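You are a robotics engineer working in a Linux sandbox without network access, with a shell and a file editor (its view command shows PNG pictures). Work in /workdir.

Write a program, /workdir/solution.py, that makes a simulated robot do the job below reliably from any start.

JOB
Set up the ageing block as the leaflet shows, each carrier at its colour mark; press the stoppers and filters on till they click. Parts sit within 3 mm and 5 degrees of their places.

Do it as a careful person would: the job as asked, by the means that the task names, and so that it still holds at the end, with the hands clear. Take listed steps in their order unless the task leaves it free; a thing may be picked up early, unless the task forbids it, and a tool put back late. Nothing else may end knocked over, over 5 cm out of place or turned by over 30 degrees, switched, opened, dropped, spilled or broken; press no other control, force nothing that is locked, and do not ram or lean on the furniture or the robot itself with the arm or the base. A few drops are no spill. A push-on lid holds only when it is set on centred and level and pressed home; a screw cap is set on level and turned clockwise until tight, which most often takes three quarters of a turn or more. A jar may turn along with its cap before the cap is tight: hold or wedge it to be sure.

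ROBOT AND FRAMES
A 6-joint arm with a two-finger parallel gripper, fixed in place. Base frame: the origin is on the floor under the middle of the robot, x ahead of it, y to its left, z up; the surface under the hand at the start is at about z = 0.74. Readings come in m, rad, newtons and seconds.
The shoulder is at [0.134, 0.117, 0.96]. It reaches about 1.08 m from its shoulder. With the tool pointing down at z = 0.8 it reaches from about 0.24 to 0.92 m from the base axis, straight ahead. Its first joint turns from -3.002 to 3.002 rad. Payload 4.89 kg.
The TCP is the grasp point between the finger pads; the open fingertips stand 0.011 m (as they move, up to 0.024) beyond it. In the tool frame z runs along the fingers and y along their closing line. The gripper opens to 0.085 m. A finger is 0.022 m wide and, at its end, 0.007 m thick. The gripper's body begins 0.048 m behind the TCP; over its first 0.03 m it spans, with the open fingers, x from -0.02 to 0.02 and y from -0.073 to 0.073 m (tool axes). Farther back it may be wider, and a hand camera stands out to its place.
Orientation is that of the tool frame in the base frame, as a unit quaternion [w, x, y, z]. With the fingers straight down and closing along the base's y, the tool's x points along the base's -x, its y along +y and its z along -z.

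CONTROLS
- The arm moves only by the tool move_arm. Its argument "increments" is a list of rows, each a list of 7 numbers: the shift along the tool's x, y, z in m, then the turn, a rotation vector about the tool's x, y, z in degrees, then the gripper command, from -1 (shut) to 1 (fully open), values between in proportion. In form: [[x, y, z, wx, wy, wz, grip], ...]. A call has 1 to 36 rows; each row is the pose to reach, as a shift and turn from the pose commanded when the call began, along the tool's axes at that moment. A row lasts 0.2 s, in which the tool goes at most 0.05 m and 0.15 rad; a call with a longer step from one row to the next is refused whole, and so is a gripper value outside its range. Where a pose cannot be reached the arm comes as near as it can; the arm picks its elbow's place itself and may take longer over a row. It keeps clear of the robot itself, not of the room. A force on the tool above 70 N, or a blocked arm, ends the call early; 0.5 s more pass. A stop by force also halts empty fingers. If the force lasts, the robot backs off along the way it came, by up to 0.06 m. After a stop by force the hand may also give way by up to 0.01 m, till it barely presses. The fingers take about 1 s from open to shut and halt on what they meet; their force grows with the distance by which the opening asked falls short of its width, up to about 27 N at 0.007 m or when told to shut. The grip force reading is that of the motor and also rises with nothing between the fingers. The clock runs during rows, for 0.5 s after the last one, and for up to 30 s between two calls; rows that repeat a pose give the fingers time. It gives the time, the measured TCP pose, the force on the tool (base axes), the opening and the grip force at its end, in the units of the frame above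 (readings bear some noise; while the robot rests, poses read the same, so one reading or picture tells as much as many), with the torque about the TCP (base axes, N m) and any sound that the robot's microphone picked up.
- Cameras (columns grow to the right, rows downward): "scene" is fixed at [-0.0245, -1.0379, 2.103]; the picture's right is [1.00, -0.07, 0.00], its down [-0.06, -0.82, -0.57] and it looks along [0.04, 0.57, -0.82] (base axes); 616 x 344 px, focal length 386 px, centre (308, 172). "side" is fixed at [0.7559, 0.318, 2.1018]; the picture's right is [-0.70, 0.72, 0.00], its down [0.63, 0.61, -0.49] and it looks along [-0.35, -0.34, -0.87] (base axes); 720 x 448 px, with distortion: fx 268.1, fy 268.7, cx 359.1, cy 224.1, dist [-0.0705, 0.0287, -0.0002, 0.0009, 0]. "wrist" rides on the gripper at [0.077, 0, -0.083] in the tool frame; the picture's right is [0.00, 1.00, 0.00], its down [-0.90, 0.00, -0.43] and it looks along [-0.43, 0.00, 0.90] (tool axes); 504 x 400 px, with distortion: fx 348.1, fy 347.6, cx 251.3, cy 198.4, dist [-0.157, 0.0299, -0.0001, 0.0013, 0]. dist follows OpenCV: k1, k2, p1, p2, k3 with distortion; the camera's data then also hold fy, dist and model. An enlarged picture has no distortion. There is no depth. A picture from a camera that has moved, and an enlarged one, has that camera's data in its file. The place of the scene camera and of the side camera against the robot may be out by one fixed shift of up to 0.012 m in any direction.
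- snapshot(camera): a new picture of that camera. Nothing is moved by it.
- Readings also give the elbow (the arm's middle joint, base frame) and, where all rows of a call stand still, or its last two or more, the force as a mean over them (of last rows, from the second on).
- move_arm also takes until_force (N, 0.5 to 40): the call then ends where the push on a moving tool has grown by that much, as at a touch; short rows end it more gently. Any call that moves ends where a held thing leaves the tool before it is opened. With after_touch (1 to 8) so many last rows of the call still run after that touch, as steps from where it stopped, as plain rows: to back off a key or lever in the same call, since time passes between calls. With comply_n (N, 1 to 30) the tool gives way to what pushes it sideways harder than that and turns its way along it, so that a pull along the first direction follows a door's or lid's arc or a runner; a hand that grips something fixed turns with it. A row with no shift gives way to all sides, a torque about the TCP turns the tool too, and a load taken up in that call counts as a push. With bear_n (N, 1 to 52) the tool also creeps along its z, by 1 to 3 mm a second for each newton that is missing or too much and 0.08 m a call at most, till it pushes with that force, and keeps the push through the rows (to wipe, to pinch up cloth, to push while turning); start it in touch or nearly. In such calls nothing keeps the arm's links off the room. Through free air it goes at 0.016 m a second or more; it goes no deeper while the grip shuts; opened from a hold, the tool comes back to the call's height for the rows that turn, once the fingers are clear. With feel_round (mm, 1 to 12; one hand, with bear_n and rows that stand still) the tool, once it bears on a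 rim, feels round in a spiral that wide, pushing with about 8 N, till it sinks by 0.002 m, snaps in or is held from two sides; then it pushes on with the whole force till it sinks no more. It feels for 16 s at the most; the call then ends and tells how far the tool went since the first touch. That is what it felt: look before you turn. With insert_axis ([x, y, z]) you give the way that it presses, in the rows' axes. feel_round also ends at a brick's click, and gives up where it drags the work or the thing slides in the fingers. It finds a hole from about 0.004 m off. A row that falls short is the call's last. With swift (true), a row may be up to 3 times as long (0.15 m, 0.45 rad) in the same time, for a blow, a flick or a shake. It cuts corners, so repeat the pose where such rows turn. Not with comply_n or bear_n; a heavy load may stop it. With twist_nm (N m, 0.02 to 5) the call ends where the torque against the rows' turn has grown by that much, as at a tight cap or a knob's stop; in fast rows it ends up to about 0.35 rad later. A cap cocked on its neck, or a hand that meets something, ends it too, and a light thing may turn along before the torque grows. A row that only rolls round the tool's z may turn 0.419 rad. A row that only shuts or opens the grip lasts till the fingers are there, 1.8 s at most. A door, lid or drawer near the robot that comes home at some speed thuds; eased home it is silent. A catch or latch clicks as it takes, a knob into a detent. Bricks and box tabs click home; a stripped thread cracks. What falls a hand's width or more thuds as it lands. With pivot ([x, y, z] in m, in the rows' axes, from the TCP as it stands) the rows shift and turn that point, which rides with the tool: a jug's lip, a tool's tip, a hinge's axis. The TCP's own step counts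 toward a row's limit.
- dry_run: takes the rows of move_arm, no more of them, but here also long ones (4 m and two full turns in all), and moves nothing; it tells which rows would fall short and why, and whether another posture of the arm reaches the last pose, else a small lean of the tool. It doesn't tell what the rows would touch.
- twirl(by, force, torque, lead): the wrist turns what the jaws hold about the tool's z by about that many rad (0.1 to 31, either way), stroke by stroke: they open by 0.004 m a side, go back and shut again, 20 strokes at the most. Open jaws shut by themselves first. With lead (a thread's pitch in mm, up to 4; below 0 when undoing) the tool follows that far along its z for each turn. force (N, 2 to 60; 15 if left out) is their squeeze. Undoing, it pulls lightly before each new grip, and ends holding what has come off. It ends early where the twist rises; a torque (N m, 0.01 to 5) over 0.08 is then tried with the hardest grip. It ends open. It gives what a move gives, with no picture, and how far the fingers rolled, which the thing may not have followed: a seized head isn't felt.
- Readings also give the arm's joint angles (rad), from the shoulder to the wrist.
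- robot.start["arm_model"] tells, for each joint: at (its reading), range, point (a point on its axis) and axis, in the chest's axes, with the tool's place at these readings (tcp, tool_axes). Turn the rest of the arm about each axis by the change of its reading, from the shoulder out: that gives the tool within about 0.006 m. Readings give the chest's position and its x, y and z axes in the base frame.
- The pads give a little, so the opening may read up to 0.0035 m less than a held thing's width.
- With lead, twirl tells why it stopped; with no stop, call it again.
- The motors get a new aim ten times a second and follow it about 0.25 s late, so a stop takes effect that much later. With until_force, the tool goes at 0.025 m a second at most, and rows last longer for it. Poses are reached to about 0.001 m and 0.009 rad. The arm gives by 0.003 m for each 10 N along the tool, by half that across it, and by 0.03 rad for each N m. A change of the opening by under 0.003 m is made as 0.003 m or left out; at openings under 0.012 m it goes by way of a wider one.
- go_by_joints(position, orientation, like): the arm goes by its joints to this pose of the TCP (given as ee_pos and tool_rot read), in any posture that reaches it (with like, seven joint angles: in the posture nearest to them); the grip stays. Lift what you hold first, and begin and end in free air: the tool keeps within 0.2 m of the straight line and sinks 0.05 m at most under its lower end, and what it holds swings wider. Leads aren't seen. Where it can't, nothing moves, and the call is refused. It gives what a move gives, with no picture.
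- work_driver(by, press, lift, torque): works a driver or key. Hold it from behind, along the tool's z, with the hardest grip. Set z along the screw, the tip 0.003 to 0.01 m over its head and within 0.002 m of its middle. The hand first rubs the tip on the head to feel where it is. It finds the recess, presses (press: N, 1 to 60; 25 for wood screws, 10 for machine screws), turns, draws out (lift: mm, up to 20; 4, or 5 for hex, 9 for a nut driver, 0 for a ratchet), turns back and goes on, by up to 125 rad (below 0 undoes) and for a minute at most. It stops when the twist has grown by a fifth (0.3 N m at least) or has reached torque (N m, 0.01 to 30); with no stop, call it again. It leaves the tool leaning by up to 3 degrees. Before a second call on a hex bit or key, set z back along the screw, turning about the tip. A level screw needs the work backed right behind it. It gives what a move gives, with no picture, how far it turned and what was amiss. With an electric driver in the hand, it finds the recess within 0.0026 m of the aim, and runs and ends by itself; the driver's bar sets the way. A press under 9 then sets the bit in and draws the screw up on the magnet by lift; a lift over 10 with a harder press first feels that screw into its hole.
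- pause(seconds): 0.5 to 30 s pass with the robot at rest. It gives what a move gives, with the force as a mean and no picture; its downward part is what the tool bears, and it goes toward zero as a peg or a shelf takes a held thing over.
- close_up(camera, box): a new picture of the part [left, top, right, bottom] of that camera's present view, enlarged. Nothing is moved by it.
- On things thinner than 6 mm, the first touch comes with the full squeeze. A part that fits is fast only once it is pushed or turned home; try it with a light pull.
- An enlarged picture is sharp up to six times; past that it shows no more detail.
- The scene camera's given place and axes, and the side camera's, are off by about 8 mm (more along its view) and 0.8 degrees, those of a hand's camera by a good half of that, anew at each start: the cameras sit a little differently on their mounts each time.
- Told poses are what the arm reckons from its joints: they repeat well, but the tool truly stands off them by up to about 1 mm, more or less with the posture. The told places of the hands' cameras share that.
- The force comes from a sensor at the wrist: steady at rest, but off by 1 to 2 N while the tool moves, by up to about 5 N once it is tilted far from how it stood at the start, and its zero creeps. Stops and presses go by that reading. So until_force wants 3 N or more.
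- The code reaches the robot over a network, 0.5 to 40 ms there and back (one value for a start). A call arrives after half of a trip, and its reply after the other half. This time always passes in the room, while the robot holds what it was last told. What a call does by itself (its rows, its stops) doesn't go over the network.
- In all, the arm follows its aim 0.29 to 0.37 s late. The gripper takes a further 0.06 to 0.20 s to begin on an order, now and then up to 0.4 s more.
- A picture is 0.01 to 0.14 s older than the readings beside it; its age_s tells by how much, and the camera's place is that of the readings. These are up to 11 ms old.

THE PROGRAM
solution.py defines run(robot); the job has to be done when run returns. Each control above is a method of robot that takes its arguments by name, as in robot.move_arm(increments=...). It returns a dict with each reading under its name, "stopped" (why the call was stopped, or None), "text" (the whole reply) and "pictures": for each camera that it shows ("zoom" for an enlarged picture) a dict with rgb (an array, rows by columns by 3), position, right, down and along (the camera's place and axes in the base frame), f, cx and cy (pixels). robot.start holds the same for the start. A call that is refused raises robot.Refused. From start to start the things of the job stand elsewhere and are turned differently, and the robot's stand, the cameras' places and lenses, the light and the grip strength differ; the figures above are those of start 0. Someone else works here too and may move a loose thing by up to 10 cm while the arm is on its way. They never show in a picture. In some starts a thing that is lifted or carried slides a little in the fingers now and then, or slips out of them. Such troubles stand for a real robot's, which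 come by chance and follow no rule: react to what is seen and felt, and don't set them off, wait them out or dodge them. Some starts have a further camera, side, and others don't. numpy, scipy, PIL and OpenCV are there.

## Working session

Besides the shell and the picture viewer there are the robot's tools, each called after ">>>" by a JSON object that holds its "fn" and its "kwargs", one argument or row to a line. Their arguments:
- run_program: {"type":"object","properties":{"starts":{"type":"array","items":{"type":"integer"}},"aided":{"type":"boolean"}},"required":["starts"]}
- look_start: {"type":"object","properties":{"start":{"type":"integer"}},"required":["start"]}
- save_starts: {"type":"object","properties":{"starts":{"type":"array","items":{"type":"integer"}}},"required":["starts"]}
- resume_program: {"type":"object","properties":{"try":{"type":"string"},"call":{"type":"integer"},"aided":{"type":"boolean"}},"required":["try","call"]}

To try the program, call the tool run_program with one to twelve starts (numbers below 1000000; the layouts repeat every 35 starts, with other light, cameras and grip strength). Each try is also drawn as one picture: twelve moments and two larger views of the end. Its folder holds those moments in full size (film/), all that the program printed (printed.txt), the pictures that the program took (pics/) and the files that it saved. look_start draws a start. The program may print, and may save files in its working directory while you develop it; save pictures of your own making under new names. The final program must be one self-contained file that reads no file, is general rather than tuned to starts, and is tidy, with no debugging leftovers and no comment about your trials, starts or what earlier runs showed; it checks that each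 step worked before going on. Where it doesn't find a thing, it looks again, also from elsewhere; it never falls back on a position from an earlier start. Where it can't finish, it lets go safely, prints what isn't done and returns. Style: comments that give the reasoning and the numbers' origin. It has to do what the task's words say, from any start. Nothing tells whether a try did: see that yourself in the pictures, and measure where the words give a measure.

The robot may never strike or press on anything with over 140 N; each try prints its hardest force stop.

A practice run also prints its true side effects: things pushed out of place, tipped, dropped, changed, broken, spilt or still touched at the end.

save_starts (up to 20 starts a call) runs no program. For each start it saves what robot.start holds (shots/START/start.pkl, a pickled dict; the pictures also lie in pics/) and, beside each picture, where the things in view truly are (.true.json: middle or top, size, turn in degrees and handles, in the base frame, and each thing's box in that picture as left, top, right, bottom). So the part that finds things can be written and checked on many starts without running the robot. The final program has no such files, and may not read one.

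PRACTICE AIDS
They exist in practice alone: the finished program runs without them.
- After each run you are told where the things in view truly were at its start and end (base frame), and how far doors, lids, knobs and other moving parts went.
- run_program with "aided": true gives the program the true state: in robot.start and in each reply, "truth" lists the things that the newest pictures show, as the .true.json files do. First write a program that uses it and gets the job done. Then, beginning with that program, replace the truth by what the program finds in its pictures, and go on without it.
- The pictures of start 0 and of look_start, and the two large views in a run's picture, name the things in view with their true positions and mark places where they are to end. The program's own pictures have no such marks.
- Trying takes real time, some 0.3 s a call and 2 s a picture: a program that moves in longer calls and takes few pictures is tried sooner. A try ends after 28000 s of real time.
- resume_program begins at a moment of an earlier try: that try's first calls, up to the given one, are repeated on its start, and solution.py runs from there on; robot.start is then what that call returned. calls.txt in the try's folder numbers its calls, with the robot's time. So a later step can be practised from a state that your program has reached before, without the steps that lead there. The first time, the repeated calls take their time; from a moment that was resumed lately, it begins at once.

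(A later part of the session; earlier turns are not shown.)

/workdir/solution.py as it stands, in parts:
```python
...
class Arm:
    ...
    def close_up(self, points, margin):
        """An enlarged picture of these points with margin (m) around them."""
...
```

```bash
cd /workdir && cat tcal.py tcal2.py tcal3.py tcal4.py dev.py; head -20 runs/036_start48/log.txt; head -30 runs/036_start48/calls.txt
```

```text
from dev import *
def first_zooms(d,n=7):
    N=sorted(int(os.path.basename(f).split('_')[0]) for f in glob.glob(f'{d}/pics/*_zoom.png')); W=wrist_numbers(d)
    nxt=min(w for w in W if w>N[0])
    return [k for k in N if k<nxt],[w for w in W if w<N[0]]
def rough_block(d,wr):
    best=(None,0)
    for n in wr[:-16]:
        picture=runpic(d,n,np.zeros(6)); yaw=bearing(picture.camera.at)
        chart=Chart(SHOULDER+0.72*level(yaw),yaw,(0.8,1.0),0.0025)
        pose,_=scan_fixture(BLOCK,chart,[picture]); pose,shares=fit_fixture(BLOCK,pose,[picture],height=0.012)
        score=shares[0]*picture.shows(pose(BLOCK.points)).mean()
        if score>best[1]: best=pose,score
    return Pose(best[0].at*(1,1,0)+BLOCK.top*UP,best[0].axes),best[1]
if __name__=='__main__':
    d=sys.argv[1]; Z,wr=first_zooms(d); block,sc=rough_block(d,wr); print(Z,block.at,block.axes[:,0],sc)
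    ims=[]
    for n in Z:
        picture=runpic(d,n,np.zeros(6))
        yaws=np.arctan2(block.axes[1,0],block.axes[0,0])+np.radians(span(-6,6,2))
        seen0,s0=scan_fixture(BLOCK,Chart(block.at,0,(0.4,0.4),0.0015),[picture],yaws)
        seen,shares=fit_fixture(BLOCK,seen0,[picture],height=0.012)
        print(n,'%.2f'%s0,shares,seen.at,'%.2f'%picture.shows(seen(BLOCK.points)).mean(),angle(picture.camera.axis,-UP).round(),np.degrees(np.arctan2(*picture.camera.axes[1::-1,0])).round())
        ims.append(draw(picture,[(seen(BLOCK.points),(0,0,255))],1,f'{n} {shares[0]:.2f}'))
    mont(ims,4,sc=.75)
from tcal import *
def joint(d,drop=(),verbose=True):
    Z,wr=first_zooms(d); block,sc=rough_block(d,wr)
    pictures,traced,ages=[],[],[]
    for n in Z:
        if n in drop: continue
        picture=runpic(d,n,np.zeros(6))
        yaws=np.arctan2(block.axes[1,0],block.axes[0,0])+np.radians(span(-6,6,2))
        seen,s0=scan_fixture(BLOCK,Chart(block.at,0,(0.4,0.4),0.0015),[picture],yaws)
        seen,shares=fit_fixture(BLOCK,seen,[picture],height=0.012)
        if shares[0]>.5: pictures.append(picture); traced.append(picture.project(seen(BLOCK.points[::8]))); ages.append(json.load(open(f'{d}/pics/{n:03d}_zoom.json'))['age_s'])
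    def seen_as(x,picture): return picture.camera*(picture.told*Pose(x[6:9],turn(x[9:]))).inverse()*block.nudged(x[:6])
    leeway=np.array([0.02,0.02,0.0005,1e-5,1e-5,0.1,0.005,0.005,0.012,0.01,0.01,0.01])
    res=lambda x:[(p.project(seen_as(x,p)(BLOCK.points[::8]))-px) for p,px in zip(pictures,traced)]
    rough=least_squares(lambda x:np.concatenate([x/leeway]+[r.ravel() for r in res(x)]),np.zeros(12),x_scale=leeway).x
    fine,dev,shares=fit_outline(lambda x,p:BLOCK.outline(seen_as(rough+x,p)),leeway,pictures,(0.002,0.001,0.001))
    x=rough+fine
    print(d[5:],'eye',(x[6:9]*1000).round(1),np.degrees(x[9:]).round(2),'block',block.nudged(x[:6]).at,'rms px',np.round([np.sqrt((r**2).mean()) for r in res(x)],1),'shares',shares.round(2), 'fine',(fine[6:9]*1000).round(1))
    return x
if __name__=='__main__':
    for d in sys.argv[1:]: joint(d)
from tcal2 import *
d=sys.argv[1]
x=joint(d); eye=x[6:]
Z,wr=first_zooms(d); block,sc=rough_block(d,wr); block=block.nudged(x[:6])
N=sorted(int(os.path.basename(f).split('_')[0]) for f in glob.glob(f'{d}/pics/*.png'))
out=[]
for n in N:
    if n>int(sys.argv[2]): break
    j=json.load(open(glob.glob(f'{d}/pics/{n:03d}_*.json')[0]))
    f=glob.glob(f'{d}/pics/{n:03d}_*.png')[0]
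    if 'scene' in f or 'side' in f: continue
    p=runpic(d,n,eye)
    vis=p.shows(block(BLOCK.points)).mean()
    if vis<0.4: continue
    y,dev,sh=fit_outline(lambda y,_:BLOCK.outline(block.nudged(y)),[.005,.005,.005,0,0,.05],[p],(.005,.003,.0015,.001))
    if sh[0]>.6:
        loc=y[:3]@p.camera.axes*1000
        print(n,f[-9:-4],'vis %.2f share %.2f dist %.3f slant %.0f'%(vis,sh[0],norm(block.at-p.camera.at),angle(p.camera.axis,-UP)),'off world',(y[:3]*1000).round(1),'cam',loc.round(1),'yaw %.2f'%np.degrees(y[5]),'age',j['age_s'])
from dev import *
def old(arm,block):
    views=[v for v in arm.viewpoints(block.at,(0.26,0.30,0.34),(12,25,38,50)) if arm.lowest(inverse(v[0].at,v[0].axes)[0][None])[0]>0.95]
    for yaw,slant in ((-80,25),(-40,50),(0,12),(0,50),(40,50),(80,25),(40,12)):
        wanted=hand_axes(bearing(block.at)+np.radians(yaw),slant)
        yield min(views,key=lambda view:angle(view[1],wanted[:,2])+0.4*angle(view[0].axes[:,1],wanted[:,1])+30*abs(view[0].at[2]-1.03))[0]
CAM=Pose(LENS,turn([0,-np.radians(LENS_LEAN),0])@turn(np.pi/2*UP))
def err(block,tools):
    "rms error at 0.13 m for per-view errors of 0.4 mm / 0.08 deg, least squares on pixels"
    pts=block(BLOCK.points[::8]); cams=[t*CAM for t in tools]
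    def pix(x,ns):
        out=[]
        for c,n in zip(cams,ns):
            cc=(c*Pose(x[6:9],turn(x[9:]))).nudged(n); p=cc.inverse()(block.nudged(x[:6])(BLOCK.points[::8])); out.append((p[:,:2]/p[:,2:]*norm(c.at-block.at)/.0004).ravel()*1.5)
        return np.concatenate(out)
    Z=np.zeros((len(cams),6)); p0=pix(np.zeros(12),Z); J=np.column_stack([(pix(1e-6*e,Z)-p0)/1e-6 for e in np.eye(12)])
    lee=np.array([0.02,0.02,0.0005,1e-5,1e-5,0.1,0.005,0.005,0.012,0.01,0.01,0.01]); S=np.linalg.solve(J.T@J+np.diag(lee**-2.),J.T)
    rng=np.random.default_rng(0); E=[]
    for _ in range(30):
        x=S@(pix(np.zeros(12),rng.normal(0,[.0004]*3+[.0014]*3,Z.shape))-p0); E.append(norm((Pose(x[6:9],turn(x[9:]))([0,0,.13]))[:2]))
    return np.sqrt(np.mean(np.square(E)))*1000
for s in range(35):
    w,cloud=cached(s); block=w.fixtures[BLOCK]; w.parts=[]; w.fixtures={BLOCK:block}; w.cloud=cloud; map_clutter(w)
    a=fake_arm(w,Pose([.5,0,1.05],hand_axes(0.,0.)))
    o,n=list(old(a,block)),list(views_round(a,block))
    D=lambda T:' '.join('%d'%round(100*norm(t(LENS)-block.at)) for t in T)
    print(s,'old',D(o),'%.2f'%err(block,o),'| new',D(n),'%.2f'%err(block,n),flush=True)
import glob,pickle,json,time,sys
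for _f in sorted(glob.glob('/workdir/src/*.py')): exec(compile(open(_f).read(),_f,'exec'))
np.set_printoptions(precision=4,suppress=True,linewidth=170)
def draw(pic,curves,sc=1,label=''):
    im=cv2.resize(pic.rgb[:,:,::-1].copy(),None,fx=sc,fy=sc,interpolation=cv2.INTER_CUBIC)
    for pts,col in curves:
        for u in pic.project(np.reshape(pts,(-1,3))):
            u=(u+0.5)*sc-0.5
            if np.abs(u).max()<5000: cv2.circle(im,(int(round(u[0]*8)),int(round(u[1]*8))),6,col,-1,cv2.LINE_AA,3)
    if label: cv2.putText(im,label,(3,14),0,0.45,(0,255,255),1)
    return im
def mont(ims,cols,out='pics/m.png',sc=1):
    h=max(i.shape[0] for i in ims); w=max(i.shape[1] for i in ims); rows=(len(ims)+cols-1)//cols
    M=np.zeros((rows*h,cols*w,3),np.uint8)
    for k,i in enumerate(ims): M[k//cols*h:k//cols*h+i.shape[0],k%cols*w:k%cols*w+i.shape[1]]=i if i.ndim==3 else i[...,None]
    if sc!=1: M=cv2.resize(M,None,fx=sc,fy=sc,interpolation=cv2.INTER_AREA)
    cv2.imwrite(out,M)
NAMES={'ageing tube':TUBE,'bored stopper':STOPPER,'air filter':FILTER,'dial thermometer':THERMOMETER,'specimen carrier':CARRIER}
def mkpic(r,eye): return Picture(r['data'],Pose(r['at'],r['axes']),r['opening'],eye)
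def data(s):
    D=pickle.load(open(sorted(glob.glob(f'/workdir/runs/*_start{s}/data.pkl'))[-1],'rb'))
    for k in ('cal','far','near'): D[k]=[mkpic(r,D['eye']) for r in D[k]]
    D['close']=[(t,[mkpic(r,D['eye']) for r in p]) for t,p in D['close']]; D['block']=Pose(*D['block'])
    return D
def have(): return sorted({int(f.split('start')[1].split('/')[0]) for f in glob.glob('/workdir/runs/*/data.pkl')})
def tpose(t):
    "pose from truth (yaw convention: axis leans toward yaw-90?)"
    return Pose(t['centre'],tilted(t['tilt'],np.radians(t['yaw'])))
def topview(points,mid,truth=()):
    ch=Chart(SHOULDER+0.72*level(mid),mid,(1.0,1.5),0.003)
    im=np.zeros(ch.shape+(3,),np.uint8)
    p=points[np.argsort(points[:,2])]; c=np.round(ch.cells(p)).astype(int); ok=((c>=0)&(c<ch.shape)).all(1)
    col=cv2.applyColorMap(np.clip((p[ok,2]-0.74)/0.3*255,0,255).astype(np.uint8)[:,None],cv2.COLORMAP_TURBO)[:,0]
    im[c[ok,0],c[ok,1]]=col
    for t in truth:
        if t['name'] in NAMES: cv2.circle(im,tuple(np.round(ch.cells(np.array(t['centre']))).astype(int)[::-1].tolist()),7,(255,255,255),1)
    return np.ascontiguousarray(im[::-1,::-1])
import os
def true_parts(D):
    "Parts fitted from truth + close views"
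    out=[]
    for t,P in D['close']:
        k=NAMES[t['name']]; best=None
        for dy in ((0,) if t['tilt']<3 or t['tilt']>177 else (0,90,180,270)):
            p0=Pose(t['centre'],tilted(t['tilt'],np.radians(t['yaw']+dy)))
            x,dev,sh=fit_outline(lambda x,pic:k.outline(p0.nudged(x),pic.camera.at),[.003]*3+[.05]*3,P,(.003,.002,.001,.0006))
            if best is None or sh.sum()>best[0]: best=sh.sum(),p0.nudged(x)
        out.append((t['name'],best[1].at,best[1].axes,t['tilt']))
    return out
def cached(s):
    f=f'/workdir/cache/{s}.pkl'
    if not os.path.exists(f):
        os.makedirs('/workdir/cache',exist_ok=True)
        D=data(s); w=World(); w.fixtures[BLOCK]=D['block']; find_boards(w,D['far']+D['near'])
        pickle.dump(dict(fix={k.name:(p.at,p.axes) for k,p in w.fixtures.items()},cloud=stereo_cloud([D['far'],D['near']]).astype(np.float32),parts=true_parts(D)),open(f,'wb'))
    C=pickle.load(open(f,'rb')); w=World()
    for fx in (BLOCK,TUBE_BOARD,CARRIER_BOARD): w.fixtures[fx]=Pose(*C['fix'][fx.name])
    w.parts=[Part(NAMES[n],Pose(a,b)) for n,a,b,_ in C['parts']]
    return w,C['cloud'].astype(float)
def note(*a,**k): pass
def loadpic(r):
    p=Picture.__new__(Picture); p.rgb=r['rgb']; p.height,p.width=p.rgb.shape[:2]; p.f=r['f']; p.centre=r['centre']; p.camera=p.told=Pose(*r['cam'])
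    p.open=r['open'].copy() if r['open'].dtype==bool else np.unpackbits(r['open']).reshape(p.height,p.width).astype(bool)
    return p
def fake_arm(w,tool,opening=.085):
    a=Arm.__new__(Arm); a.world=w; a.eye=np.zeros(6); a.asked=opening; a.held=a.hold=a.grip=None
    q=inverse(tool.at,tool.axes)[0]; x,y,z,ww=Rotation.from_matrix(tool.axes).as_quat()
    a.reading={'ee_pos':tool.at,'tool_rot':[ww,x,y,z],'joint angles':np.insert(q,2,0),'opening':opening}
    return a
def runpic(d,n,eye,opening=.085):
    f=glob.glob(f'{d}/pics/{n:03d}_*.json')[0]; j=json.load(open(f)); j['rgb']=cv2.imread(f[:-5]+'.png')[:,:,::-1]
    cam=Pose(j['position'],np.column_stack([j['right'],j['down'],j['along']]))
    tool=cam*Pose(LENS,turn([0,-np.radians(LENS_LEAN),0])@turn(np.pi/2*UP)).inverse()
    return Picture(j,tool,opening,eye)
def wrist_numbers(d): return sorted(int(os.path.basename(f).split('_')[0]) for f in glob.glob(f'{d}/pics/*_wrist.png'))
import re
class Held:
    def __init__(s,r):
        s.pose=Pose(*r['tool']); s.hold=Pose(*r['hold']); s.opening=r['opening']; s.held=Part({k.name:k for k in NAMES.values()}[r['kind']]); s.grip=Grip(s.hold,r['width'],0)
def pairs(runs):
    "(dir, taken pkl, [held pkls])"
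    for d in sorted(d for r in runs for d in glob.glob(f'/workdir/runs/{r:03d}_start*')):
        cur=None
        for l in open(d+'/log.txt'):
            m=re.search(r'^\d+ (taken|held) .*\[n(\d+)\]',l)
            if m and os.path.exists(f'{d}/n{m[2]}.pkl'):
                r=pickle.load(open(f'{d}/n{m[2]}.pkl','rb')); r['n']=int(m[2])
                if m[1]=='taken': cur=r
                elif cur: yield d.split('/')[-1],cur,r; cur=None
94 candidate carrier 0.5175 [0.608 0.443 0.826] 
113 inspect carrier 0.8232 [0.603 0.445 0.822] 0.2359 0.007534 
113 candidate carrier 0.649 [0.655 0.391 0.824] 
122 inspect carrier 0.8775 [0.65  0.393 0.822] 0.2711 0.007346 
122 candidate carrier 0.5193 [0.7   0.337 0.826] 
130 inspect carrier 0.8955 [0.697 0.341 0.822] 0.2895 0.008783 
130 candidate filter 1.065 [0.452 0.322 0.75 ] 
140 inspect filter 1.177 [0.447 0.321 0.752] 0.3527 0.00611 
140 candidate filter 1.128 [0.799 0.451 0.751] 
150 inspect filter 1.184 [0.795 0.452 0.752] 0.5367 0.004827 
150 candidate filter 1.1 [0.726 0.473 0.752] 
162 inspect filter 1.186 [0.723 0.475 0.751] 0.5168 0.003528 
162 candidate stopper 1.024 [0.096 0.72  0.754] 
174 inspect stopper 1.014 [0.095 0.717 0.753] 0.3481 0.00439 
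174 candidate stopper 1.025 [0.249 0.681 0.761] 
182 inspect stopper 0.9225 [0.248 0.679 0.761] 0.6796 0.002937 
182 candidate stopper 1.094 [0.217 0.725 0.76 ] 
190 inspect stopper 0.8706 [0.216 0.722 0.762] 2.042 0.005245 
190 candidate tube 0.8769 [0.175 0.581 0.795] 
203 inspect tube 0.8899 [0.171 0.58  0.794] 0.6641 0.003868 
1 2.7 s move_arm
2 2.7 s snapshot
3 6.2 s move_arm
4 6.3 s snapshot
5 7.9 s move_arm
6 8.0 s snapshot
7 9.6 s move_arm
8 9.7 s snapshot
9 11.3 s move_arm
10 11.4 s snapshot
11 13.1 s move_arm
12 13.1 s snapshot
13 14.8 s move_arm
14 14.8 s snapshot
15 16.4 s move_arm
16 16.5 s snapshot
17 18.1 s move_arm
18 18.2 s snapshot
19 19.9 s move_arm
20 19.9 s snapshot
21 22.0 s move_arm
22 22.0 s snapshot
23 23.5 s move_arm
24 23.5 s snapshot
25 25.0 s move_arm
26 25.0 s snapshot
27 26.6 s move_arm
28 26.7 s snapshot
29 28.1 s move_arm
30 28.2 s snapshot
```

```bash
cd /workdir && cat src/c_picture.py src/a_head.py
```

```text
# ---------------------------------------------------------------- pictures

class Picture:
    """A wrist picture without distortion, with its camera's pose and the fingers masked."""

    def __init__(self, data, tool, opening, eye):
        self.rgb = np.ascontiguousarray(data["rgb"])
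        self.height, self.width = self.rgb.shape[:2]
        self.f = data["f"]
        # The given centre counts from the picture's corner; indices count from a pixel's middle.
        self.centre = np.array([data["cx"], data["cy"]]) - 0.5
        if "dist" in data:
            lens = np.array([[self.f, 0, self.centre[0]], [0, data["fy"], self.centre[1]], [0, 0, 1]])
            plain = np.array([[self.f, 0, self.centre[0]], [0, self.f, self.centre[1]], [0, 0, 1]])
            maps = cv2.initUndistortRectifyMap(lens, np.asarray(data["dist"], float), None, plain,
                                               (self.width, self.height), cv2.CV_32FC1)
            self.rgb = cv2.remap(self.rgb, *maps, cv2.INTER_CUBIC, borderMode=cv2.BORDER_REPLICATE)
        axes = np.column_stack([data["right"], data["down"], data["along"]])
        self.told = Pose(data["position"], Rotation.from_matrix(axes).as_matrix())
        self.mount(eye)
        self.open = np.pad(np.ones((self.height - 4, self.width - 4), bool), 2)
        for low, high in finger_boxes(opening):
            self.cover(tool(grid(*zip(low - 0.001, high + 0.001))))

    def mount(self, eye):
        """Corrects the told camera pose by eye, a shift and a turn in the camera's axes."""
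        self.camera = self.told * Pose(eye[:3], turn(eye[3:]))

    def cover(self, corners):
        """Leaves out what lies behind the convex thing with these corners."""
        mask = np.zeros(self.open.shape, np.uint8)
        cv2.fillConvexPoly(mask, cv2.convexHull(np.clip(self.project(corners), -9999, 9999).astype(np.int32)), 1)
        self.leave_out(mask)

    def strike_out(self, lines):
        """Leaves out these lines (each an array of points) and 0.0012 m on both sides of them."""
        mask = np.zeros(self.open.shape, np.uint8)
        for line in lines:
            if ((line - self.camera.at) @ self.camera.axis > 0.03).all():
                pixels = np.clip(np.round(self.project(line)), -9999, 9999).astype(np.int32)
                cv2.polylines(mask, [pixels], False, 1, max(int(0.0024 * self.scale(line.mean(0))), 3))
        self.leave_out(mask)

    def leave_out(self, mask):
        self.open &= mask == 0
        self.edges.cache_clear()

    def project(self, points):
        local = (points - self.camera.at) @ self.camera.axes
        return local[..., :2] / np.maximum(local[..., 2:], 1e-3) * self.f + self.centre

    def scale(self, point):
        """Pixels per metre at the point."""
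        return self.f / max((point - self.camera.at) @ self.camera.axes[:, 2], 0.02)

    def index(self, pixels):
        """Rows and columns; what falls outside lands on the masked border."""
        return (np.clip(pixels[..., 1] + 0.5, 0, self.height - 1).astype(np.intp),
                np.clip(pixels[..., 0] + 0.5, 0, self.width - 1).astype(np.intp))

    def shows(self, points):
        return self.open[self.index(self.project(points))]

    # Derived images are large, so only those used last are kept.
    @functools.lru_cache(8)
    def smooth(self, blur=1.0):
        return cv2.GaussianBlur(self.rgb.astype(np.float32), (0, 0), blur)

    def colours(self, points):
        """The colours at those of the points that the picture shows."""
        index = self.index(self.project(points))
        return self.smooth()[index][self.open[index]]

    def slopes(self, blur):
        """The squares of the gradients as complex numbers, summed over the colours."""
        image = contrast(self.smooth(blur))
        return ((cv2.Sobel(image, -1, 1, 0) + 1j * cv2.Sobel(image, -1, 0, 1)) ** 2).sum(-1) / 64

    def grain(self):
        """The slope (grey levels a pixel) below which an edge can't be told from the grain."""
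        power = np.abs(self.slopes(1.0))
        return float(np.clip(4.5 * np.sqrt(np.percentile(power[self.open] if self.open.any() else power, 30)), 1.2, 5))

    def sharp_edges(self):
        """Edge directions as complex numbers: twice the gradient's angle, length up to 1.

        The length saturates so that faint glass counts like a black hole."""
        field = self.slopes(1.0)
        # A shadow's soft edge is as steep in a blurred picture; only what a sharp one adds counts.
        power = np.maximum(np.sqrt(np.abs(field)) - np.sqrt(np.abs(self.slopes(3.5))), 0) ** 2
        floor = np.maximum((0.75 * self.grain) ** 2, 0.35 * cv2.dilate(power, np.ones((3, 3))))
        return (field * power / (power + floor) / (0.75 * np.abs(field) + 1e-9)).astype(np.complex64)

    @functools.lru_cache(12)
    def edges(self, spread):
        """The edge directions widened by spread (pixels), for a coarse search."""
        sharp = self.sharp_edges * self.open
        soft = cv2.GaussianBlur(np.dstack([sharp.real, sharp.imag]), (0, 0), spread)
        field = (soft[..., 0] + 1j * soft[..., 1]) * float(np.hypot(1, spread / 1.5))
        return field / np.maximum(1, np.abs(field)) * self.open


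def contrast(rgb):
    """Brightness and two colour differences; colour is weighted up, since shadows have none."""
    mix = np.array([[0.33, 0.9, -0.4], [0.34, -0.9, -0.4], [0.33, 0.0, 0.8]], np.float32)
    return rgb @ mix


def sample(image, pixels):
    """Bilinear samples at an (n, m, 2) array of pixels."""
    pixels = pixels.astype(np.float32)
    return cv2.remap(image, pixels[..., 0], pixels[..., 1], cv2.INTER_LINEAR, borderMode=cv2.BORDER_REPLICATE)


def trace(picture, points, tangents):
    """Outline points in a picture, with their unit normals there."""
    pixels = picture.project(points)
    along = unit(picture.project(points + 1e-4 * tangents) - pixels)
    return pixels, np.stack([-along[..., 1], along[..., 0]], -1)


def agreement(picture, points, tangents, spread):
    """From -1 to 1 for each outline point: how well an edge of the picture runs along there."""
    pixels, normals = trace(picture, points, tangents)
    return (picture.edges(spread)[picture.index(pixels)] * (normals[..., 0] - 1j * normals[..., 1]) ** 2).real


def nearest_edges(picture, pixels, normals, reach):
    """For each outline point the offset (pixels) of the likeliest edge across it, and a weight."""
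    steps = np.arange(-np.ceil(reach) - 2, np.ceil(reach) + 2.1, 0.5)
    line = pixels[:, None] + steps[None, :, None] * normals[:, None]
    along = np.stack([normals[:, 1], -normals[:, 0]], -1)[:, None]
    rows = [contrast(sample(picture.smooth(0.8), line + k * along)) for k in (-1.5, 0, 1.5)]
    mean = sum(rows) / 3
    slope = norm(mean[:, 2:] - mean[:, :-2])
    askew = norm(rows[2] - rows[0])[:, 1:-1] / 3
    middle, before, after = slope[:, 1:-1], slope[:, :-2], slope[:, 2:]
    peak = (middle >= before) & (middle > after) & (askew[:, 1:-1] < 0.6 * middle)
    peak &= picture.open[picture.index(line[:, 2:-2])]
    strength = peak * middle ** 2 / (middle ** 2 + (1.5 * picture.grain) ** 2)
    best = (strength * middle ** 0.25 * np.exp(-(steps[2:-2] / reach) ** 2)).argmax(1)
    pick = np.arange(len(pixels)), best
    bow = np.minimum(before[pick] - 2 * middle[pick] + after[pick], -1e-6)
    return steps[2:-2][best] + np.clip(0.25 * (before[pick] - after[pick]) / bow, -0.25, 0.25), strength[pick]


def fit_outline(outline, leeway, pictures, reaches, noise=0.0004):
    """Fits parameters so that an outline falls on the pictures' edges (Gauss-Newton).

    outline(x, picture) gives points, tangents and which are in sight; x starts at 0 and is held
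    there with the deviations in leeway. reaches (m) say how far edges are sought in each round.
    Returns x, its deviations and the share of the outline that lies on edges in each picture."""
    leeway = np.asarray(leeway, float)
    x, free = np.zeros(len(leeway)), np.flatnonzero(leeway)
    deviation, shares = leeway.copy(), np.zeros(len(pictures))
    for reach in reaches:
        slopes, offsets, weights, widths = [], [], [], []
        for k, picture in enumerate(pictures):
            points, tangents, seen = outline(x, picture)
            seen = seen & picture.shows(points)
            shares[k] = 0
            if seen.sum() < 8:
                continue
            pixels, normals = trace(picture, points[seen], tangents[seen])
            scale = picture.scale(points[seen].mean(0))
            width = max(reach * scale, 1.5)
            offset, weight = nearest_edges(picture, pixels, normals, width)
            shares[k] = np.mean(weight * (np.abs(offset) < max(0.0006 * scale, 1.2)))
            slope = np.empty((len(pixels), len(free)))
            for column, j in enumerate(free):
                moved = outline(x + 1e-5 * (np.arange(len(x)) == j), picture)[0]
                slope[:, column] = ((picture.project(moved[seen]) - pixels) * normals).sum(1) / 1e-5
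            spread = np.hypot(noise * scale, 0.7)
            slopes.append(slope / spread), offsets.append(offset / spread)
            weights.append(weight), widths.append(np.full(len(offset), 0.35 * width / spread))
        if not slopes:
            break
        slope, offset, weight, width = map(np.concatenate, (slopes, offsets, weights, widths))
        step, prior = np.zeros(len(free)), leeway[free] ** -2.0
        for loosen in (3, 2, 1, 1, 1):
            robust = weight / (1 + ((offset - slope @ step) / (loosen * width)) ** 2) ** 2
            normal = slope.T @ (slope * robust[:, None]) + np.diag(prior)
            step = np.linalg.solve(normal, slope.T @ (robust * offset) - prior * x[free])
        x[free] += step
        deviation[free] = np.sqrt(np.diag(np.linalg.inv(normal)))
    return x, deviation, shares


def circle(centre, radius, count):
    """Points and tangents of a level circle."""
    turns = np.linspace(0, 2 * np.pi, 2 * count + 1)[1::2]
    return np.asarray(centre) + radius * level(turns), level(turns + np.pi / 2)


def polyline(corners, step):
    """Points and tangents along straight stretches, short of their corners."""
    points, tangents = [], []
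    for a, b in zip(np.array(corners[:-1], float), np.array(corners[1:], float)):
        count = max(int(round(norm(b - a) / step)), 1)
        points.append(a + (b - a) * ((np.arange(count) + 0.5) / count)[:, None])
        tangents.append(np.tile(unit(b - a), (count, 1)))
    return np.vstack(points), np.vstack(tangents)


def rectangle(x0, x1, y0, y1, z, step):
    return polyline([(x0, y0, z), (x1, y0, z), (x1, y1, z), (x0, y1, z), (x0, y0, z)], step)


def joined(curves):
    return tuple(np.concatenate(column) for column in zip(*curves))

"""Sets up the air ageing block as its leaflet shows."""
import functools
import itertools

import cv2
import numpy as np
from scipy import fft, ndimage
from scipy.optimize import least_squares
from scipy.spatial import cKDTree
from scipy.spatial.transform import Rotation

UP = np.array([0.0, 0.0, 1.0])
BENCH = 0.74


# ---------------------------------------------------------------- geometry

def norm(v):
    return np.sqrt((v * v).sum(-1))


def unit(v):
    return v / np.maximum(norm(v), 1e-12)[..., None]


def turn(rotvec):
    return Rotation.from_rotvec(rotvec).as_matrix()


def rotvec(matrix):
    return Rotation.from_matrix(matrix).as_rotvec()


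def level(yaw):
    """The level direction at this yaw."""
    return np.stack([np.cos(yaw), np.sin(yaw), np.zeros_like(yaw)], -1)


def frame(axis, side):
    """Axes with z along axis and y as near to side as can be."""
    y = unit(side - (side * axis).sum(-1, keepdims=True) * axis)
    axis = np.broadcast_to(axis, y.shape)
    return np.stack([np.cross(y, axis), y, axis], -1)


def angle(a, b):
    return np.degrees(np.arccos(np.clip((a * b).sum(-1), -1, 1)))


def grid(*ranges):
    return np.stack(np.meshgrid(*ranges, indexing="ij"), -1).reshape(-1, len(ranges))


def span(low, high, step):
    return np.linspace(low, high, int(np.ceil((high - low) / step - 1e-9)) + 1)


def best_of(found):
    """Of (score, thing) pairs, the one with the highest score."""
    return max(found, key=lambda pair: pair[0])


class Pose:
    """A place and axes (columns)."""

    def __init__(self, at, axes):
        self.at, self.axes = np.asarray(at, float), np.asarray(axes, float)

    @property
    def axis(self):
        return self.axes[:, 2]

    def __call__(self, points):
        return np.asarray(points) @ self.axes.T + self.at

    def __mul__(self, other):
        return Pose(self(other.at), self.axes @ other.axes)

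    def inverse(self):
        return Pose(-self.at @ self.axes, self.axes.T)

    def shifted(self, by):
        return Pose(self.at + by, self.axes)

    def nudged(self, step):
        """Shifted by step[:3] and turned by step[3:], both in the outer axes."""
        return Pose(self.at + step[:3], turn(step[3:6]) @ self.axes)
```

```bash
cd /workdir && python3 tcal.py runs/036_start48 && python3 tcal2.py runs/036_start48 runs/036_start53 runs/036_start45; grep -i -A14 "true\|truly" runs/036_start48/*.txt | head -5; ls runs/036_start48 | head -20
```

```text
[42, 44, 46, 49, 51, 53, 56, 58, 60, 63] [0.4373 0.5492 0.797 ] [-0.9945 -0.1051  0.    ] 0.989081084728241
42 0.54 [0.9903] [0.4353 0.5491 0.8012] 0.97 34.0 66.0
44 0.49 [0.9689] [0.4347 0.5502 0.8046] 1.00 60.0 105.0
46 0.56 [0.99] [0.4364 0.5495 0.8008] 0.93 34.0 106.0
49 0.66 [0.9914] [0.4376 0.5509 0.8009] 1.00 35.0 145.0
51 0.64 [0.99] [0.4374 0.5516 0.7999] 1.00 22.0 145.0
53 0.55 [0.952] [0.4362 0.5494 0.8009] 1.00 59.0 146.0
56 0.70 [0.9857] [0.4348 0.5497 0.7982] 1.00 60.0 -175.0
58 0.64 [0.9807] [0.4363 0.5524 0.7996] 1.00 34.0 -174.0
60 0.63 [0.9511] [0.4347 0.5529 0.7991] 1.00 35.0 -135.0
63 0.62 [0.937] [0.4344 0.551  0.7975] 1.00 47.0 -135.0
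036_start48 eye [ 3.7 -5.   1.3] [-0.44 -0.62  0.61] block [0.4352 0.5507 0.7967] rms px [0.7 5.1 0.6 3.4 0.3 1.6 0.7 0.2 0.2 0.4] shares [0.85 0.3  0.9  0.46 0.97 0.6  0.77 0.98 0.95 0.94] fine [ 1.5 -2.  -0.2]
036_start53 eye [-1.6  2.1 -3.7] [-0.34 -0.48  0.3 ] block [ 0.7906 -0.2045  0.7974] rms px [0.5 2.  0.3 0.9 0.2 0.3 0.6 0.3 0.2 0.5] shares [0.98 0.09 0.99 0.82 0.99 0.97 0.91 0.99 0.99 0.99] fine [ 0.5 -0.8  0.1]
036_start45 eye [ 2.3 -3.8 10.6] [ 0.02  0.54 -0.01] block [ 0.7298 -0.2603  0.7978] rms px [0.3 0.3 0.4 0.2 0.1 0.1 0.4 0.1 0.3 0.3] shares [0.99 0.99 0.99 1.   0.99 0.91 0.97 0.99 0.99 1.  ] fine [-0.3  0.2 -0.1]
runs/036_start48/log.txt:285 plan thermometer 4.348 True 2.25 12.3 60 
runs/036_start48/log.txt:292 hover thermometer [0.607] 0.001075 True [n001]
runs/036_start48/log.txt-297 grip thermometer 0.0284 0.029 2.25 37.8 [0.5 0.  1.1] 
runs/036_start48/log.txt-297 taken thermometer 0.5468 [-0.544 -0.471 -0.123] [-0.155  0.003  0.118] [0.002 0.   ] [n002]
runs/036_start48/log.txt-305 held thermometer 0.7384 [5.233 0.896 1.403] [0.243 1.75  0.523] first 0.7384 other 0.7685 [n003]
calls.txt
film
film.png
log.txt
n001.jpg
n002.jpg
n002.pkl
n003.jpg
n003.pkl
n004.jpg
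n004.pkl
n005.jpg
n006.jpg
n006.pkl
n007.jpg
n008.jpg
n009.jpg
n009.pkl
n010.jpg
n010.pkl
```

View /workdir/pics/m.png

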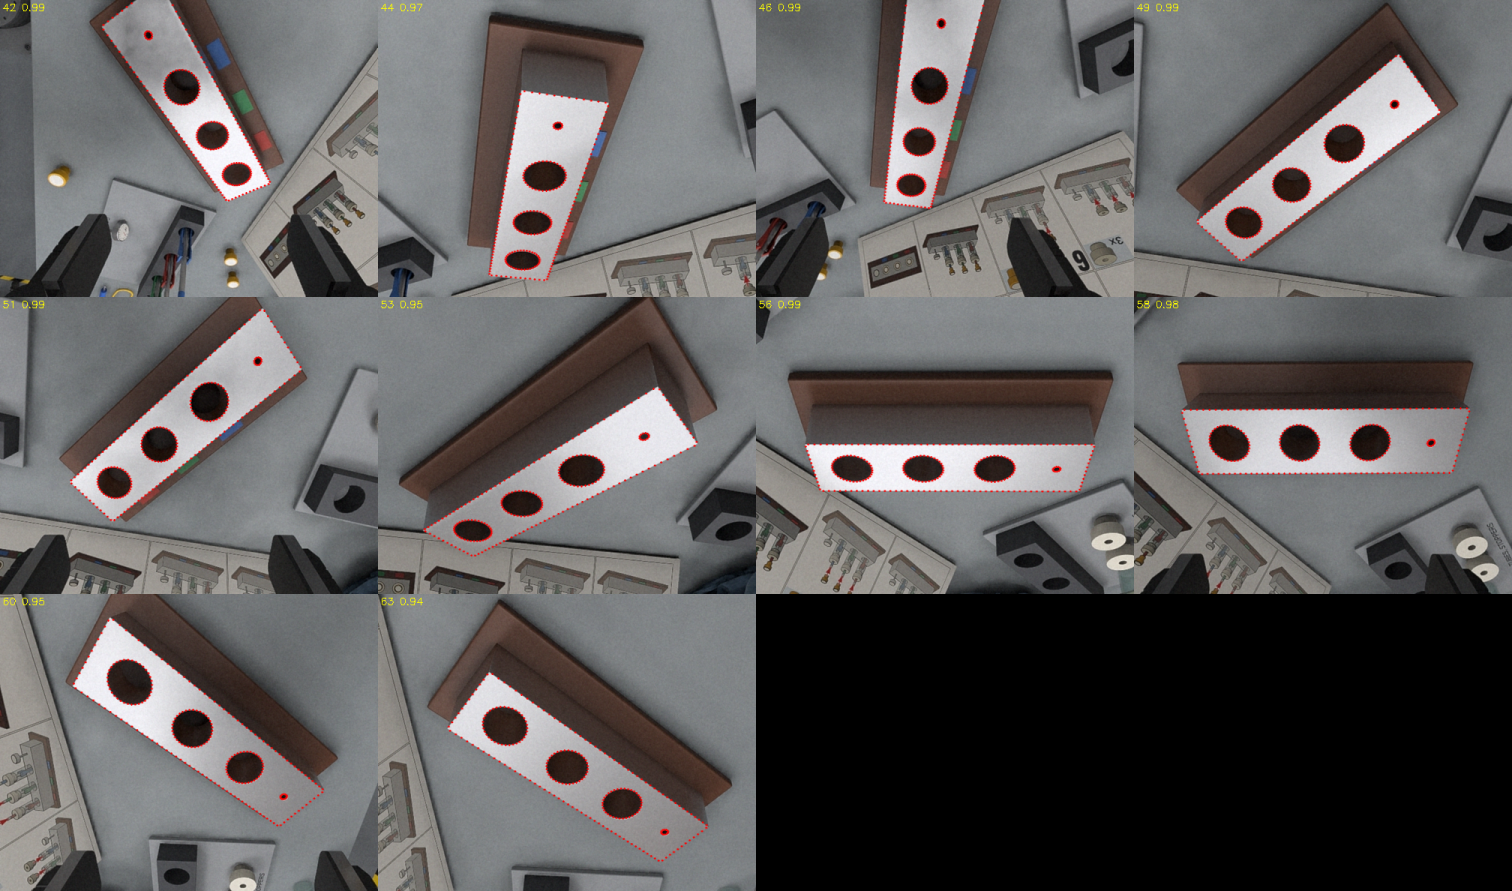

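```bash
cd /workdir && cat src/f_motion.py src/b_arm.py; sed -n 36,70p runs/036_start48/calls.txt; for n in 042 044 046 049 051 053 056; do cat runs/036_start48/pics/${n}_zoom.json | tr -d ' \n'; echo; done
```

```text
# ---------------------------------------------------------------- moving and looking

class Trouble(Exception):
    """A step that didn't work and may be tried again."""


OPEN = 0.085
# Moves across the bench pass above this height: the finished block's filters reach 0.92.
CRUISE = 0.95
# The wrist camera in the tool frame, and its lean toward the fingers (from the robot's data).
LENS, LENS_LEAN = np.array([0.077, 0.0, -0.083]), 25.5
# What is looked at is put this many degrees above the picture's middle, clear of the fingers.
AIM_HIGH = 9.5
# How much a turn of each joint counts in choosing among poses.
EFFORT = np.array([1, 1, 0.7, 0.4, 0.4, 0.3])


def hand_axes(yaw, lean):
    """Fingers down, leaning by lean (degrees) toward yaw (rad), the camera on the other side."""
    lean = np.radians(lean)
    z = np.sin(lean)[..., None] * level(yaw) - np.cos(lean)[..., None] * UP
    return frame(z, level(yaw + np.pi / 2))


def bearing(point):
    return np.arctan2(point[1] - SHOULDER[1], point[0] - SHOULDER[0])


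class Arm:
    def __init__(self, robot, world):
        self.robot, self.world = robot, world
        self.reading = robot.start
        # The camera's error on its mount, its latest data, and the opening last asked of the fingers.
        self.eye, self.lens, self.asked = np.zeros(6), None, OPEN
        # The part in the fingers, its pose in the tool frame, the grip, and its apparent size and squash.
        self.held, self.hold, self.grip, self.looks = None, None, None, None
        self.clicked = False

    @property
    def pose(self):
        w, x, y, z = self.reading["tool_rot"]
        return Pose(self.reading["ee_pos"], Rotation.from_quat([x, y, z, w]).as_matrix())

    @property
    def joints(self):
        return np.delete(self.reading["joint angles"], 2)

    @property
    def opening(self):
        return self.reading["opening"]

    @property
    def force(self):
        return np.array(self.reading["contact_force"])

    def load(self):
        """Spheres over the held part, in the tool frame."""
        if self.held is None:
            return None
        spheres = self.held.kind.spheres()
        return np.column_stack([self.hold(spheres[:, :3]), spheres[:, 3]])

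    def rows(self, poses, rest=1, **options):
        """One call of move_arm through these poses, reckoned from the present reading."""
        back = self.pose.inverse()
        grip = 2 * self.asked / OPEN - 1
        steps = [back * pose for pose in poses]
        rows = [[*map(float, step.at), *map(float, np.degrees(rotvec(step.axes))), float(grip)] for step in steps]
        try:
            self.reading = self.robot.move_arm(increments=rows + rows[-1:] * rest, **options)
        except self.robot.Refused as refusal:
            raise Trouble(f"a move was refused ({refusal})")
        self.clicked |= any(word in str(self.reading.get("heard")) for word in ("snap", "click"))
        return self.reading["stopped"]

    def follow(self, poses, **options):
        """Goes through poses in calls of at most 34 rows and well under half a turn."""
        while poses:
            turned = [norm(rotvec(self.pose.axes.T @ pose.axes)) > 2.6 for pose in poses[:34]]
            count = max(turned.index(True), 1) if any(turned) else 34
            # Each call begins from a reading, which may be a little off the last row; a row may
            # go 0.05 m and 0.15 rad at most.
            first = self.between(self.pose, poses[0], 0.049, 0.147)
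            if self.rows(first + poses[1:count], **options):
                return self.reading["stopped"]
            poses = poses[count:]
        return None

    @staticmethod
    def between(start, goal, step=0.04, swing=0.12):
        shift, spin = goal.at - start.at, rotvec(goal.axes @ start.axes.T)
        count = int(np.ceil(max(norm(shift) / step, norm(spin) / swing, 1e-6)))
        return [start.nudged(np.concatenate([shift, spin]) * k / count) for k in range(1, count + 1)]

    def line(self, goal, step=0.03, **options):
        """Goes straight to goal; tells why it stopped short, if it did."""
        return self.follow(self.between(self.pose, goal, step), **options)

    def settle(self, goal, within=0.0003):
        """Takes out what is left between the reading and goal."""
        for _ in range(3):
            if norm(goal.at - self.pose.at) < within and norm(rotvec(goal.axes @ self.pose.axes.T)) < 0.003:
                break
            self.line(goal)

    def set_fingers(self, opening):
        self.asked = float(np.clip(opening, 0, OPEN))
        # A stop may come before the fingers are there.
        for _ in range(3):
            if not self.rows([self.pose], rest=2):
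                break

    def lowest(self, q):
        at, axes, _ = forward(q)
        spheres = hand_spheres(round(self.opening, 3))
        spheres = spheres if self.held is None else np.vstack([spheres, self.load()])
        return (at[:, None, 2] + axes[:, 2] @ spheres[:, :3].T - spheres[:, 3]).min(1)

    def clearance(self, q):
        return np.minimum(*self.world.room(q, round(self.opening, 3), (self.held,), self.load()))

    def raised(self, pose, height):
        """Joint angles for the pose lifted till the hand is above height, drawn in if out of reach."""
        q = inverse(pose.at, pose.axes)[0]
        lift = max(height - self.lowest(q[None])[0], 0)
        for back in span(0, 0.3, 0.02):
            q, fits = inverse(pose.at + lift * UP - back * level(bearing(pose.at)), pose.axes)
            if fits:
                break
        return q

    def route(self, goal):
        """Joint angles along a way to goal: direct if that is clear, else by way of greater heights."""
        start, end = inverse(self.pose.at, self.pose.axes)[0], inverse(goal.at, goal.axes)[0]
        ends = self.clearance(np.array([start, end]))
        best = None
        for height in (0.0, CRUISE, CRUISE + 0.06, CRUISE + 0.12, CRUISE + 0.2):
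            corners = [start, self.raised(self.pose, height), self.raised(goal, height), end]
            legs = [a + (b - a) * span(0, 1, 0.015 / max(np.abs(b - a) @ [1, 1, 0.7, 0.3, 0.3, 0.15], 0.015))[1:, None]
                    for a, b in zip(corners, corners[1:])]
            path = np.vstack(legs)
            at = forward(path)[0]
            # Near its ends the way can't have more room than they have.
            wanted = np.minimum(0.03, np.minimum(ends[0] - 0.003 + 0.1 * norm(at - at[0]),
                                                 ends[1] - 0.003 + 0.1 * norm(at - at[-1])))
            short = (wanted - self.clearance(path)).max()
            # Things may have been moved, so a long way across never runs low.
            if norm(at[0, :2] - at[-1, :2]) > 0.1 or np.abs(end - start)[5] > 0.8:
                short = max(short, CRUISE - 0.03 - self.lowest(legs[1]).min())
            if best is None or short < best[0]:
                best = short, path
            if short <= 0:
                break
        if best[0] > 0.02:
            raise Trouble("there is no clear way for the arm")
        return best[1]

    def travel(self, goal):
        """Goes to goal through free air."""
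        at, axes, _ = forward(self.route(goal))
        path, poses = [Pose(a, b) for a, b in zip(at, axes)] + [goal], [self.pose]
        for here, then in zip(path, path[1:]):
            if norm(then.at - poses[-1].at) > 0.045 or norm(rotvec(then.axes @ poses[-1].axes.T)) > 0.135:
                poses.append(here)
        stopped = self.follow(poses[1:] + [goal])
        if stopped:
            raise Trouble(f"the arm was stopped on its way ({stopped})")

    def snapshot(self):
        self.lens = self.robot.snapshot(camera="wrist")["pictures"]["wrist"]
        return Picture(self.lens, self.pose, self.opening, self.eye)

    def close_up(self, points, margin):
        """An enlarged picture of these points with margin (m) around them."""
        lens, tool = self.lens, self.pose
        size = np.array(lens["rgb"].shape[1::-1])
        camera = Pose(tool(LENS), tool.axes @ turn([0, -np.radians(LENS_LEAN), 0]) @ turn(np.pi / 2 * UP))
        local = (camera * Pose(self.eye[:3], turn(self.eye[3:]))).inverse()(np.reshape(points, (-1, 3)))
        depth = np.maximum(local[:, 2:], 0.03)
        plane = np.clip(np.vstack([(local[:, :2] + sign * margin) / depth for sign in (-1, 1)]), -1, 1)
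        distorted = plane * (1 + lens["dist"][0] * (plane ** 2).sum(1, keepdims=True))
        pixels = distorted * lens["f"] + (lens["cx"], lens["cy"])
        # Past six times an enlargement shows no more.
        half = size / 2 * np.clip((np.ptp(pixels, axis=0) / size).max(), 1 / 6, 1)
        middle = np.clip((pixels.min(0) + pixels.max(0)) / 2, half, size - half)
        box = [int(round(v)) for v in (*(middle - half), *(middle + half))]
        return Picture(self.robot.close_up(camera="wrist", box=box)["pictures"]["zoom"], tool, self.opening, self.eye)

    def viewpoints(self, target, distances, slants=(15, 27, 39, 51, 62), yaws=span(-100, 100, 20)):
        """Free poses that look at target: (tool pose, direction of sight) for each."""
        distance, slant, yaw = grid(distances, slants, yaws).T
        yaw = bearing(target) + np.radians(yaw)
        sight = hand_axes(yaw, slant)[..., 2]
        axes = hand_axes(yaw, slant + AIM_HIGH - LENS_LEAN)
        at = target - distance[:, None] * sight - axes @ LENS
        q, fits = inverse(at, axes)
        fits[fits] = (self.clearance(q[fits]) > 0.025) & (self.lowest(q[fits]) > 0.885)
        return [(Pose(a, b), s) for a, b, s in zip(at[fits], axes[fits], sight[fits])]

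    def effort(self, pose):
        """How far the joints have to turn to get there."""
        return np.abs(inverse(pose.at, pose.axes)[0] - self.joints) @ EFFORT


# ---------------------------------------------------------------- the arm's shape

# Link lengths and joint ranges, worked out from robot.start["arm_model"].
SHOULDER = np.array([0.06, 0.0, 0.96])
UPPER, FORE, SIDE, WRIST, HAND = 0.425, 0.392, 0.134, 0.100, 0.242
# The ranges are narrowed to stay off the ends, the stretched elbow and the wrist's dead points.
JOINT_LOW = np.array([-2.6, -1.2, 0.16, -1.05, 0.45, -3.0])
JOINT_HIGH = np.array([2.6, 1.85, 2.55, 4.3, 2.69, 3.0])


def forward(q):
    """Joint angles (..., 6) -> TCP, tool axes and the chain elbow, wrist 1, wrist 2, wrist 3."""
    q = np.asarray(q, float)
    sin, cos = (lambda a: np.sin(a)[..., None]), (lambda a: np.cos(a)[..., None])
    out, side = level(q[..., 0]), level(q[..., 0] + np.pi / 2)
    fore, pitch = q[..., 1] + q[..., 2], q[..., 1] + q[..., 2] - q[..., 3]
    link = cos(pitch) * out - sin(pitch) * UP
    z = sin(q[..., 4]) * np.cross(side, link) + cos(q[..., 4]) * side
    x = -cos(q[..., 5]) * link - sin(q[..., 5]) * np.cross(z, link)
    elbow = SHOULDER + UPPER * (sin(q[..., 1]) * out + cos(q[..., 1]) * UP)
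    first = elbow + FORE * (sin(fore) * out + cos(fore) * UP)
    second = first + SIDE * side
    third = second + WRIST * link
    return third + HAND * z, np.stack([x, np.cross(z, x), z], -1), (elbow, first, second, third)


def inverse(at, axes):
    """Joint angles (elbow up) for TCP poses, and whether they lie within range."""
    x, z = axes[..., 0], axes[..., 2]
    wrist = at - HAND * z - SHOULDER
    q0 = np.arctan2(wrist[..., 1], wrist[..., 0]) - np.arcsin(SIDE / np.maximum(norm(wrist[..., :2]), SIDE))
    out, side = level(q0), level(q0 + np.pi / 2)
    pitch = np.arctan2(-(z * out).sum(-1), -z[..., 2])
    link = np.cos(pitch)[..., None] * out - np.sin(pitch)[..., None] * UP
    rest = wrist - WRIST * link
    far, high = (rest * out).sum(-1), rest[..., 2]
    bend = np.clip((far ** 2 + high ** 2 - UPPER ** 2 - FORE ** 2) / (2 * UPPER * FORE), -1, 1)
    q2 = np.arccos(bend)
    q1 = np.arctan2(far, high) - np.arctan2(FORE * np.sin(q2), UPPER + FORE * bend)
    q4 = np.arccos(np.clip((z * side).sum(-1), -1, 1))
    q5 = np.arctan2(-(x * np.cross(z, link)).sum(-1), -(x * link).sum(-1))
    q = np.stack([q0, q1, q2, q1 + q2 - pitch, q4, q5], -1)
    return q, ((q > JOINT_LOW) & (q < JOINT_HIGH)).all(-1)


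def tip_depth(opening):
    """How far the fingertips stand beyond the TCP: 0.024 shut, 0.011 open, on the links' arc."""
    return np.sqrt(0.057 ** 2 - (opening / 2 - 0.0058) ** 2) - 0.0327


def finger_boxes(opening):
    """Pads, outer links and knuckles of both fingers as (low, high) corners in the tool frame."""
    half, tip = opening / 2, tip_depth(opening)
    wide = 0.064 + 0.11 * opening
    one = [((-0.011, half, tip - 0.020), (0.011, half + 0.008, tip)),
           ((-0.011, half, tip - 0.038), (0.011, half + 0.012, tip - 0.020)),
           ((-0.018, half + 0.002, tip - 0.056), (0.018, half + 0.028, tip - 0.038)),
           ((-0.020, 0.0, -0.100), (0.020, wide, -0.048))]
    other = [((lo[0], -hi[1], lo[2]), (hi[0], -lo[1], hi[2])) for lo, hi in one]
    return np.array(one + other)

36 43.7 s close_up
37 46.0 s move_arm
38 46.1 s close_up
39 48.2 s move_arm
40 48.2 s close_up
41 50.4 s move_arm
42 50.4 s close_up
43 52.5 s move_arm
44 52.6 s close_up
45 54.7 s move_arm
46 54.7 s close_up
47 56.9 s move_arm
48 56.9 s close_up
49 59.0 s move_arm
50 59.1 s close_up
51 61.2 s move_arm
52 61.2 s close_up
53 63.4 s move_arm
54 63.4 s close_up
55 64.8 s move_arm
56 69.1 s move_arm
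57 69.1 s snapshot
58 70.8 s move_arm
59 70.8 s snapshot
60 72.5 s move_arm
61 72.5 s snapshot
62 74.2 s move_arm
63 74.2 s snapshot
64 75.9 s move_arm
65 75.9 s snapshot
66 77.6 s move_arm
67 77.7 s snapshot
68 79.3 s move_arm
69 79.3 s snapshot
70 81.0 s move_arm
{"position":[0.339,0.5943,1.0322],"right":[0.4128,0.9108,0.0013],"down":[0.7508,-0.3411,0.5657],"along":[0.5157,-0.2325,-0.8246],"f":324.5,"cx":271.7,"cy":215.3,"age_s":0.037}
{"position":[0.0986,0.456,1.0929],"right":[-0.2663,0.9639,-0.0043],"down":[0.4858,0.1381,0.863],"along":[0.8324,0.2278,-0.5052],"f":700.8,"cx":207.6,"cy":390.0,"age_s":0.027}
{"position":[0.3329,0.5197,1.0319],"right":[-0.27,0.9628,0.0023],"down":[0.7964,0.2219,0.5626],"along":[0.5413,0.1538,-0.8267],"f":330.1,"cx":222.1,"cy":218.5,"age_s":0.029}
{"position":[0.3268,0.3899,1.2142],"right":[-0.8225,0.5688,-0.0032],"down":[0.4658,0.6766,0.5702],"along":[0.3265,0.4675,-0.8215],"f":685.8,"cx":232.5,"cy":341.8,"age_s":0.041}
{"position":[0.4078,0.5054,1.0518],"right":[-0.8225,0.5688,-0.0021],"down":[0.5279,0.7647,0.3695],"along":[0.2118,0.3029,-0.9292],"f":366.4,"cx":232.4,"cy":237.9,"age_s":0.043}
{"position":[0.2917,0.3345,1.0163],"right":[-0.8259,0.5638,0.0027],"down":[0.2903,0.4212,0.8593],"along":[0.4833,0.7104,-0.5115],"f":558.7,"cx":217.1,"cy":349.4,"age_s":0.021}
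{"position":[0.471,0.1992,1.0938],"right":[-0.9954,-0.0951,-0.0107],"down":[-0.0574,0.5042,0.8618],"along":[-0.0766,0.8584,-0.5073],"f":718.6,"cx":248.6,"cy":349.9,"age_s":0.033}
```

```bash
cd /workdir && cat > drv/still.py <<'EOF'
import numpy as np, cv2
def run(robot):
    r=robot.start
    print('start',r['time'],r['ee_pos'],r['tool_rot'],r['joint angles'])
    prev=None
    for k in range(8):
        z=robot.close_up(camera='wrist',box=[140,10,390,208])
        p=z['pictures']['zoom']
        g=cv2.cvtColor(np.ascontiguousarray(p['rgb']),cv2.COLOR_RGB2GRAY).astype(np.float32)
        if prev is None: prev=g
        print(k,z.get('time'),p['position'],p['along'],p['right'],p.get('age_s'),cv2.phaseCorrelate(prev.copy(),g.copy())[0])
        if k>=3:
            r=robot.pause(seconds=0.5); print('  pause',r['time'],r['ee_pos'],r['tool_rot'],r['joint angles'])
EOF
cp drv/still.py solution.py
```

```text
(no output)
```

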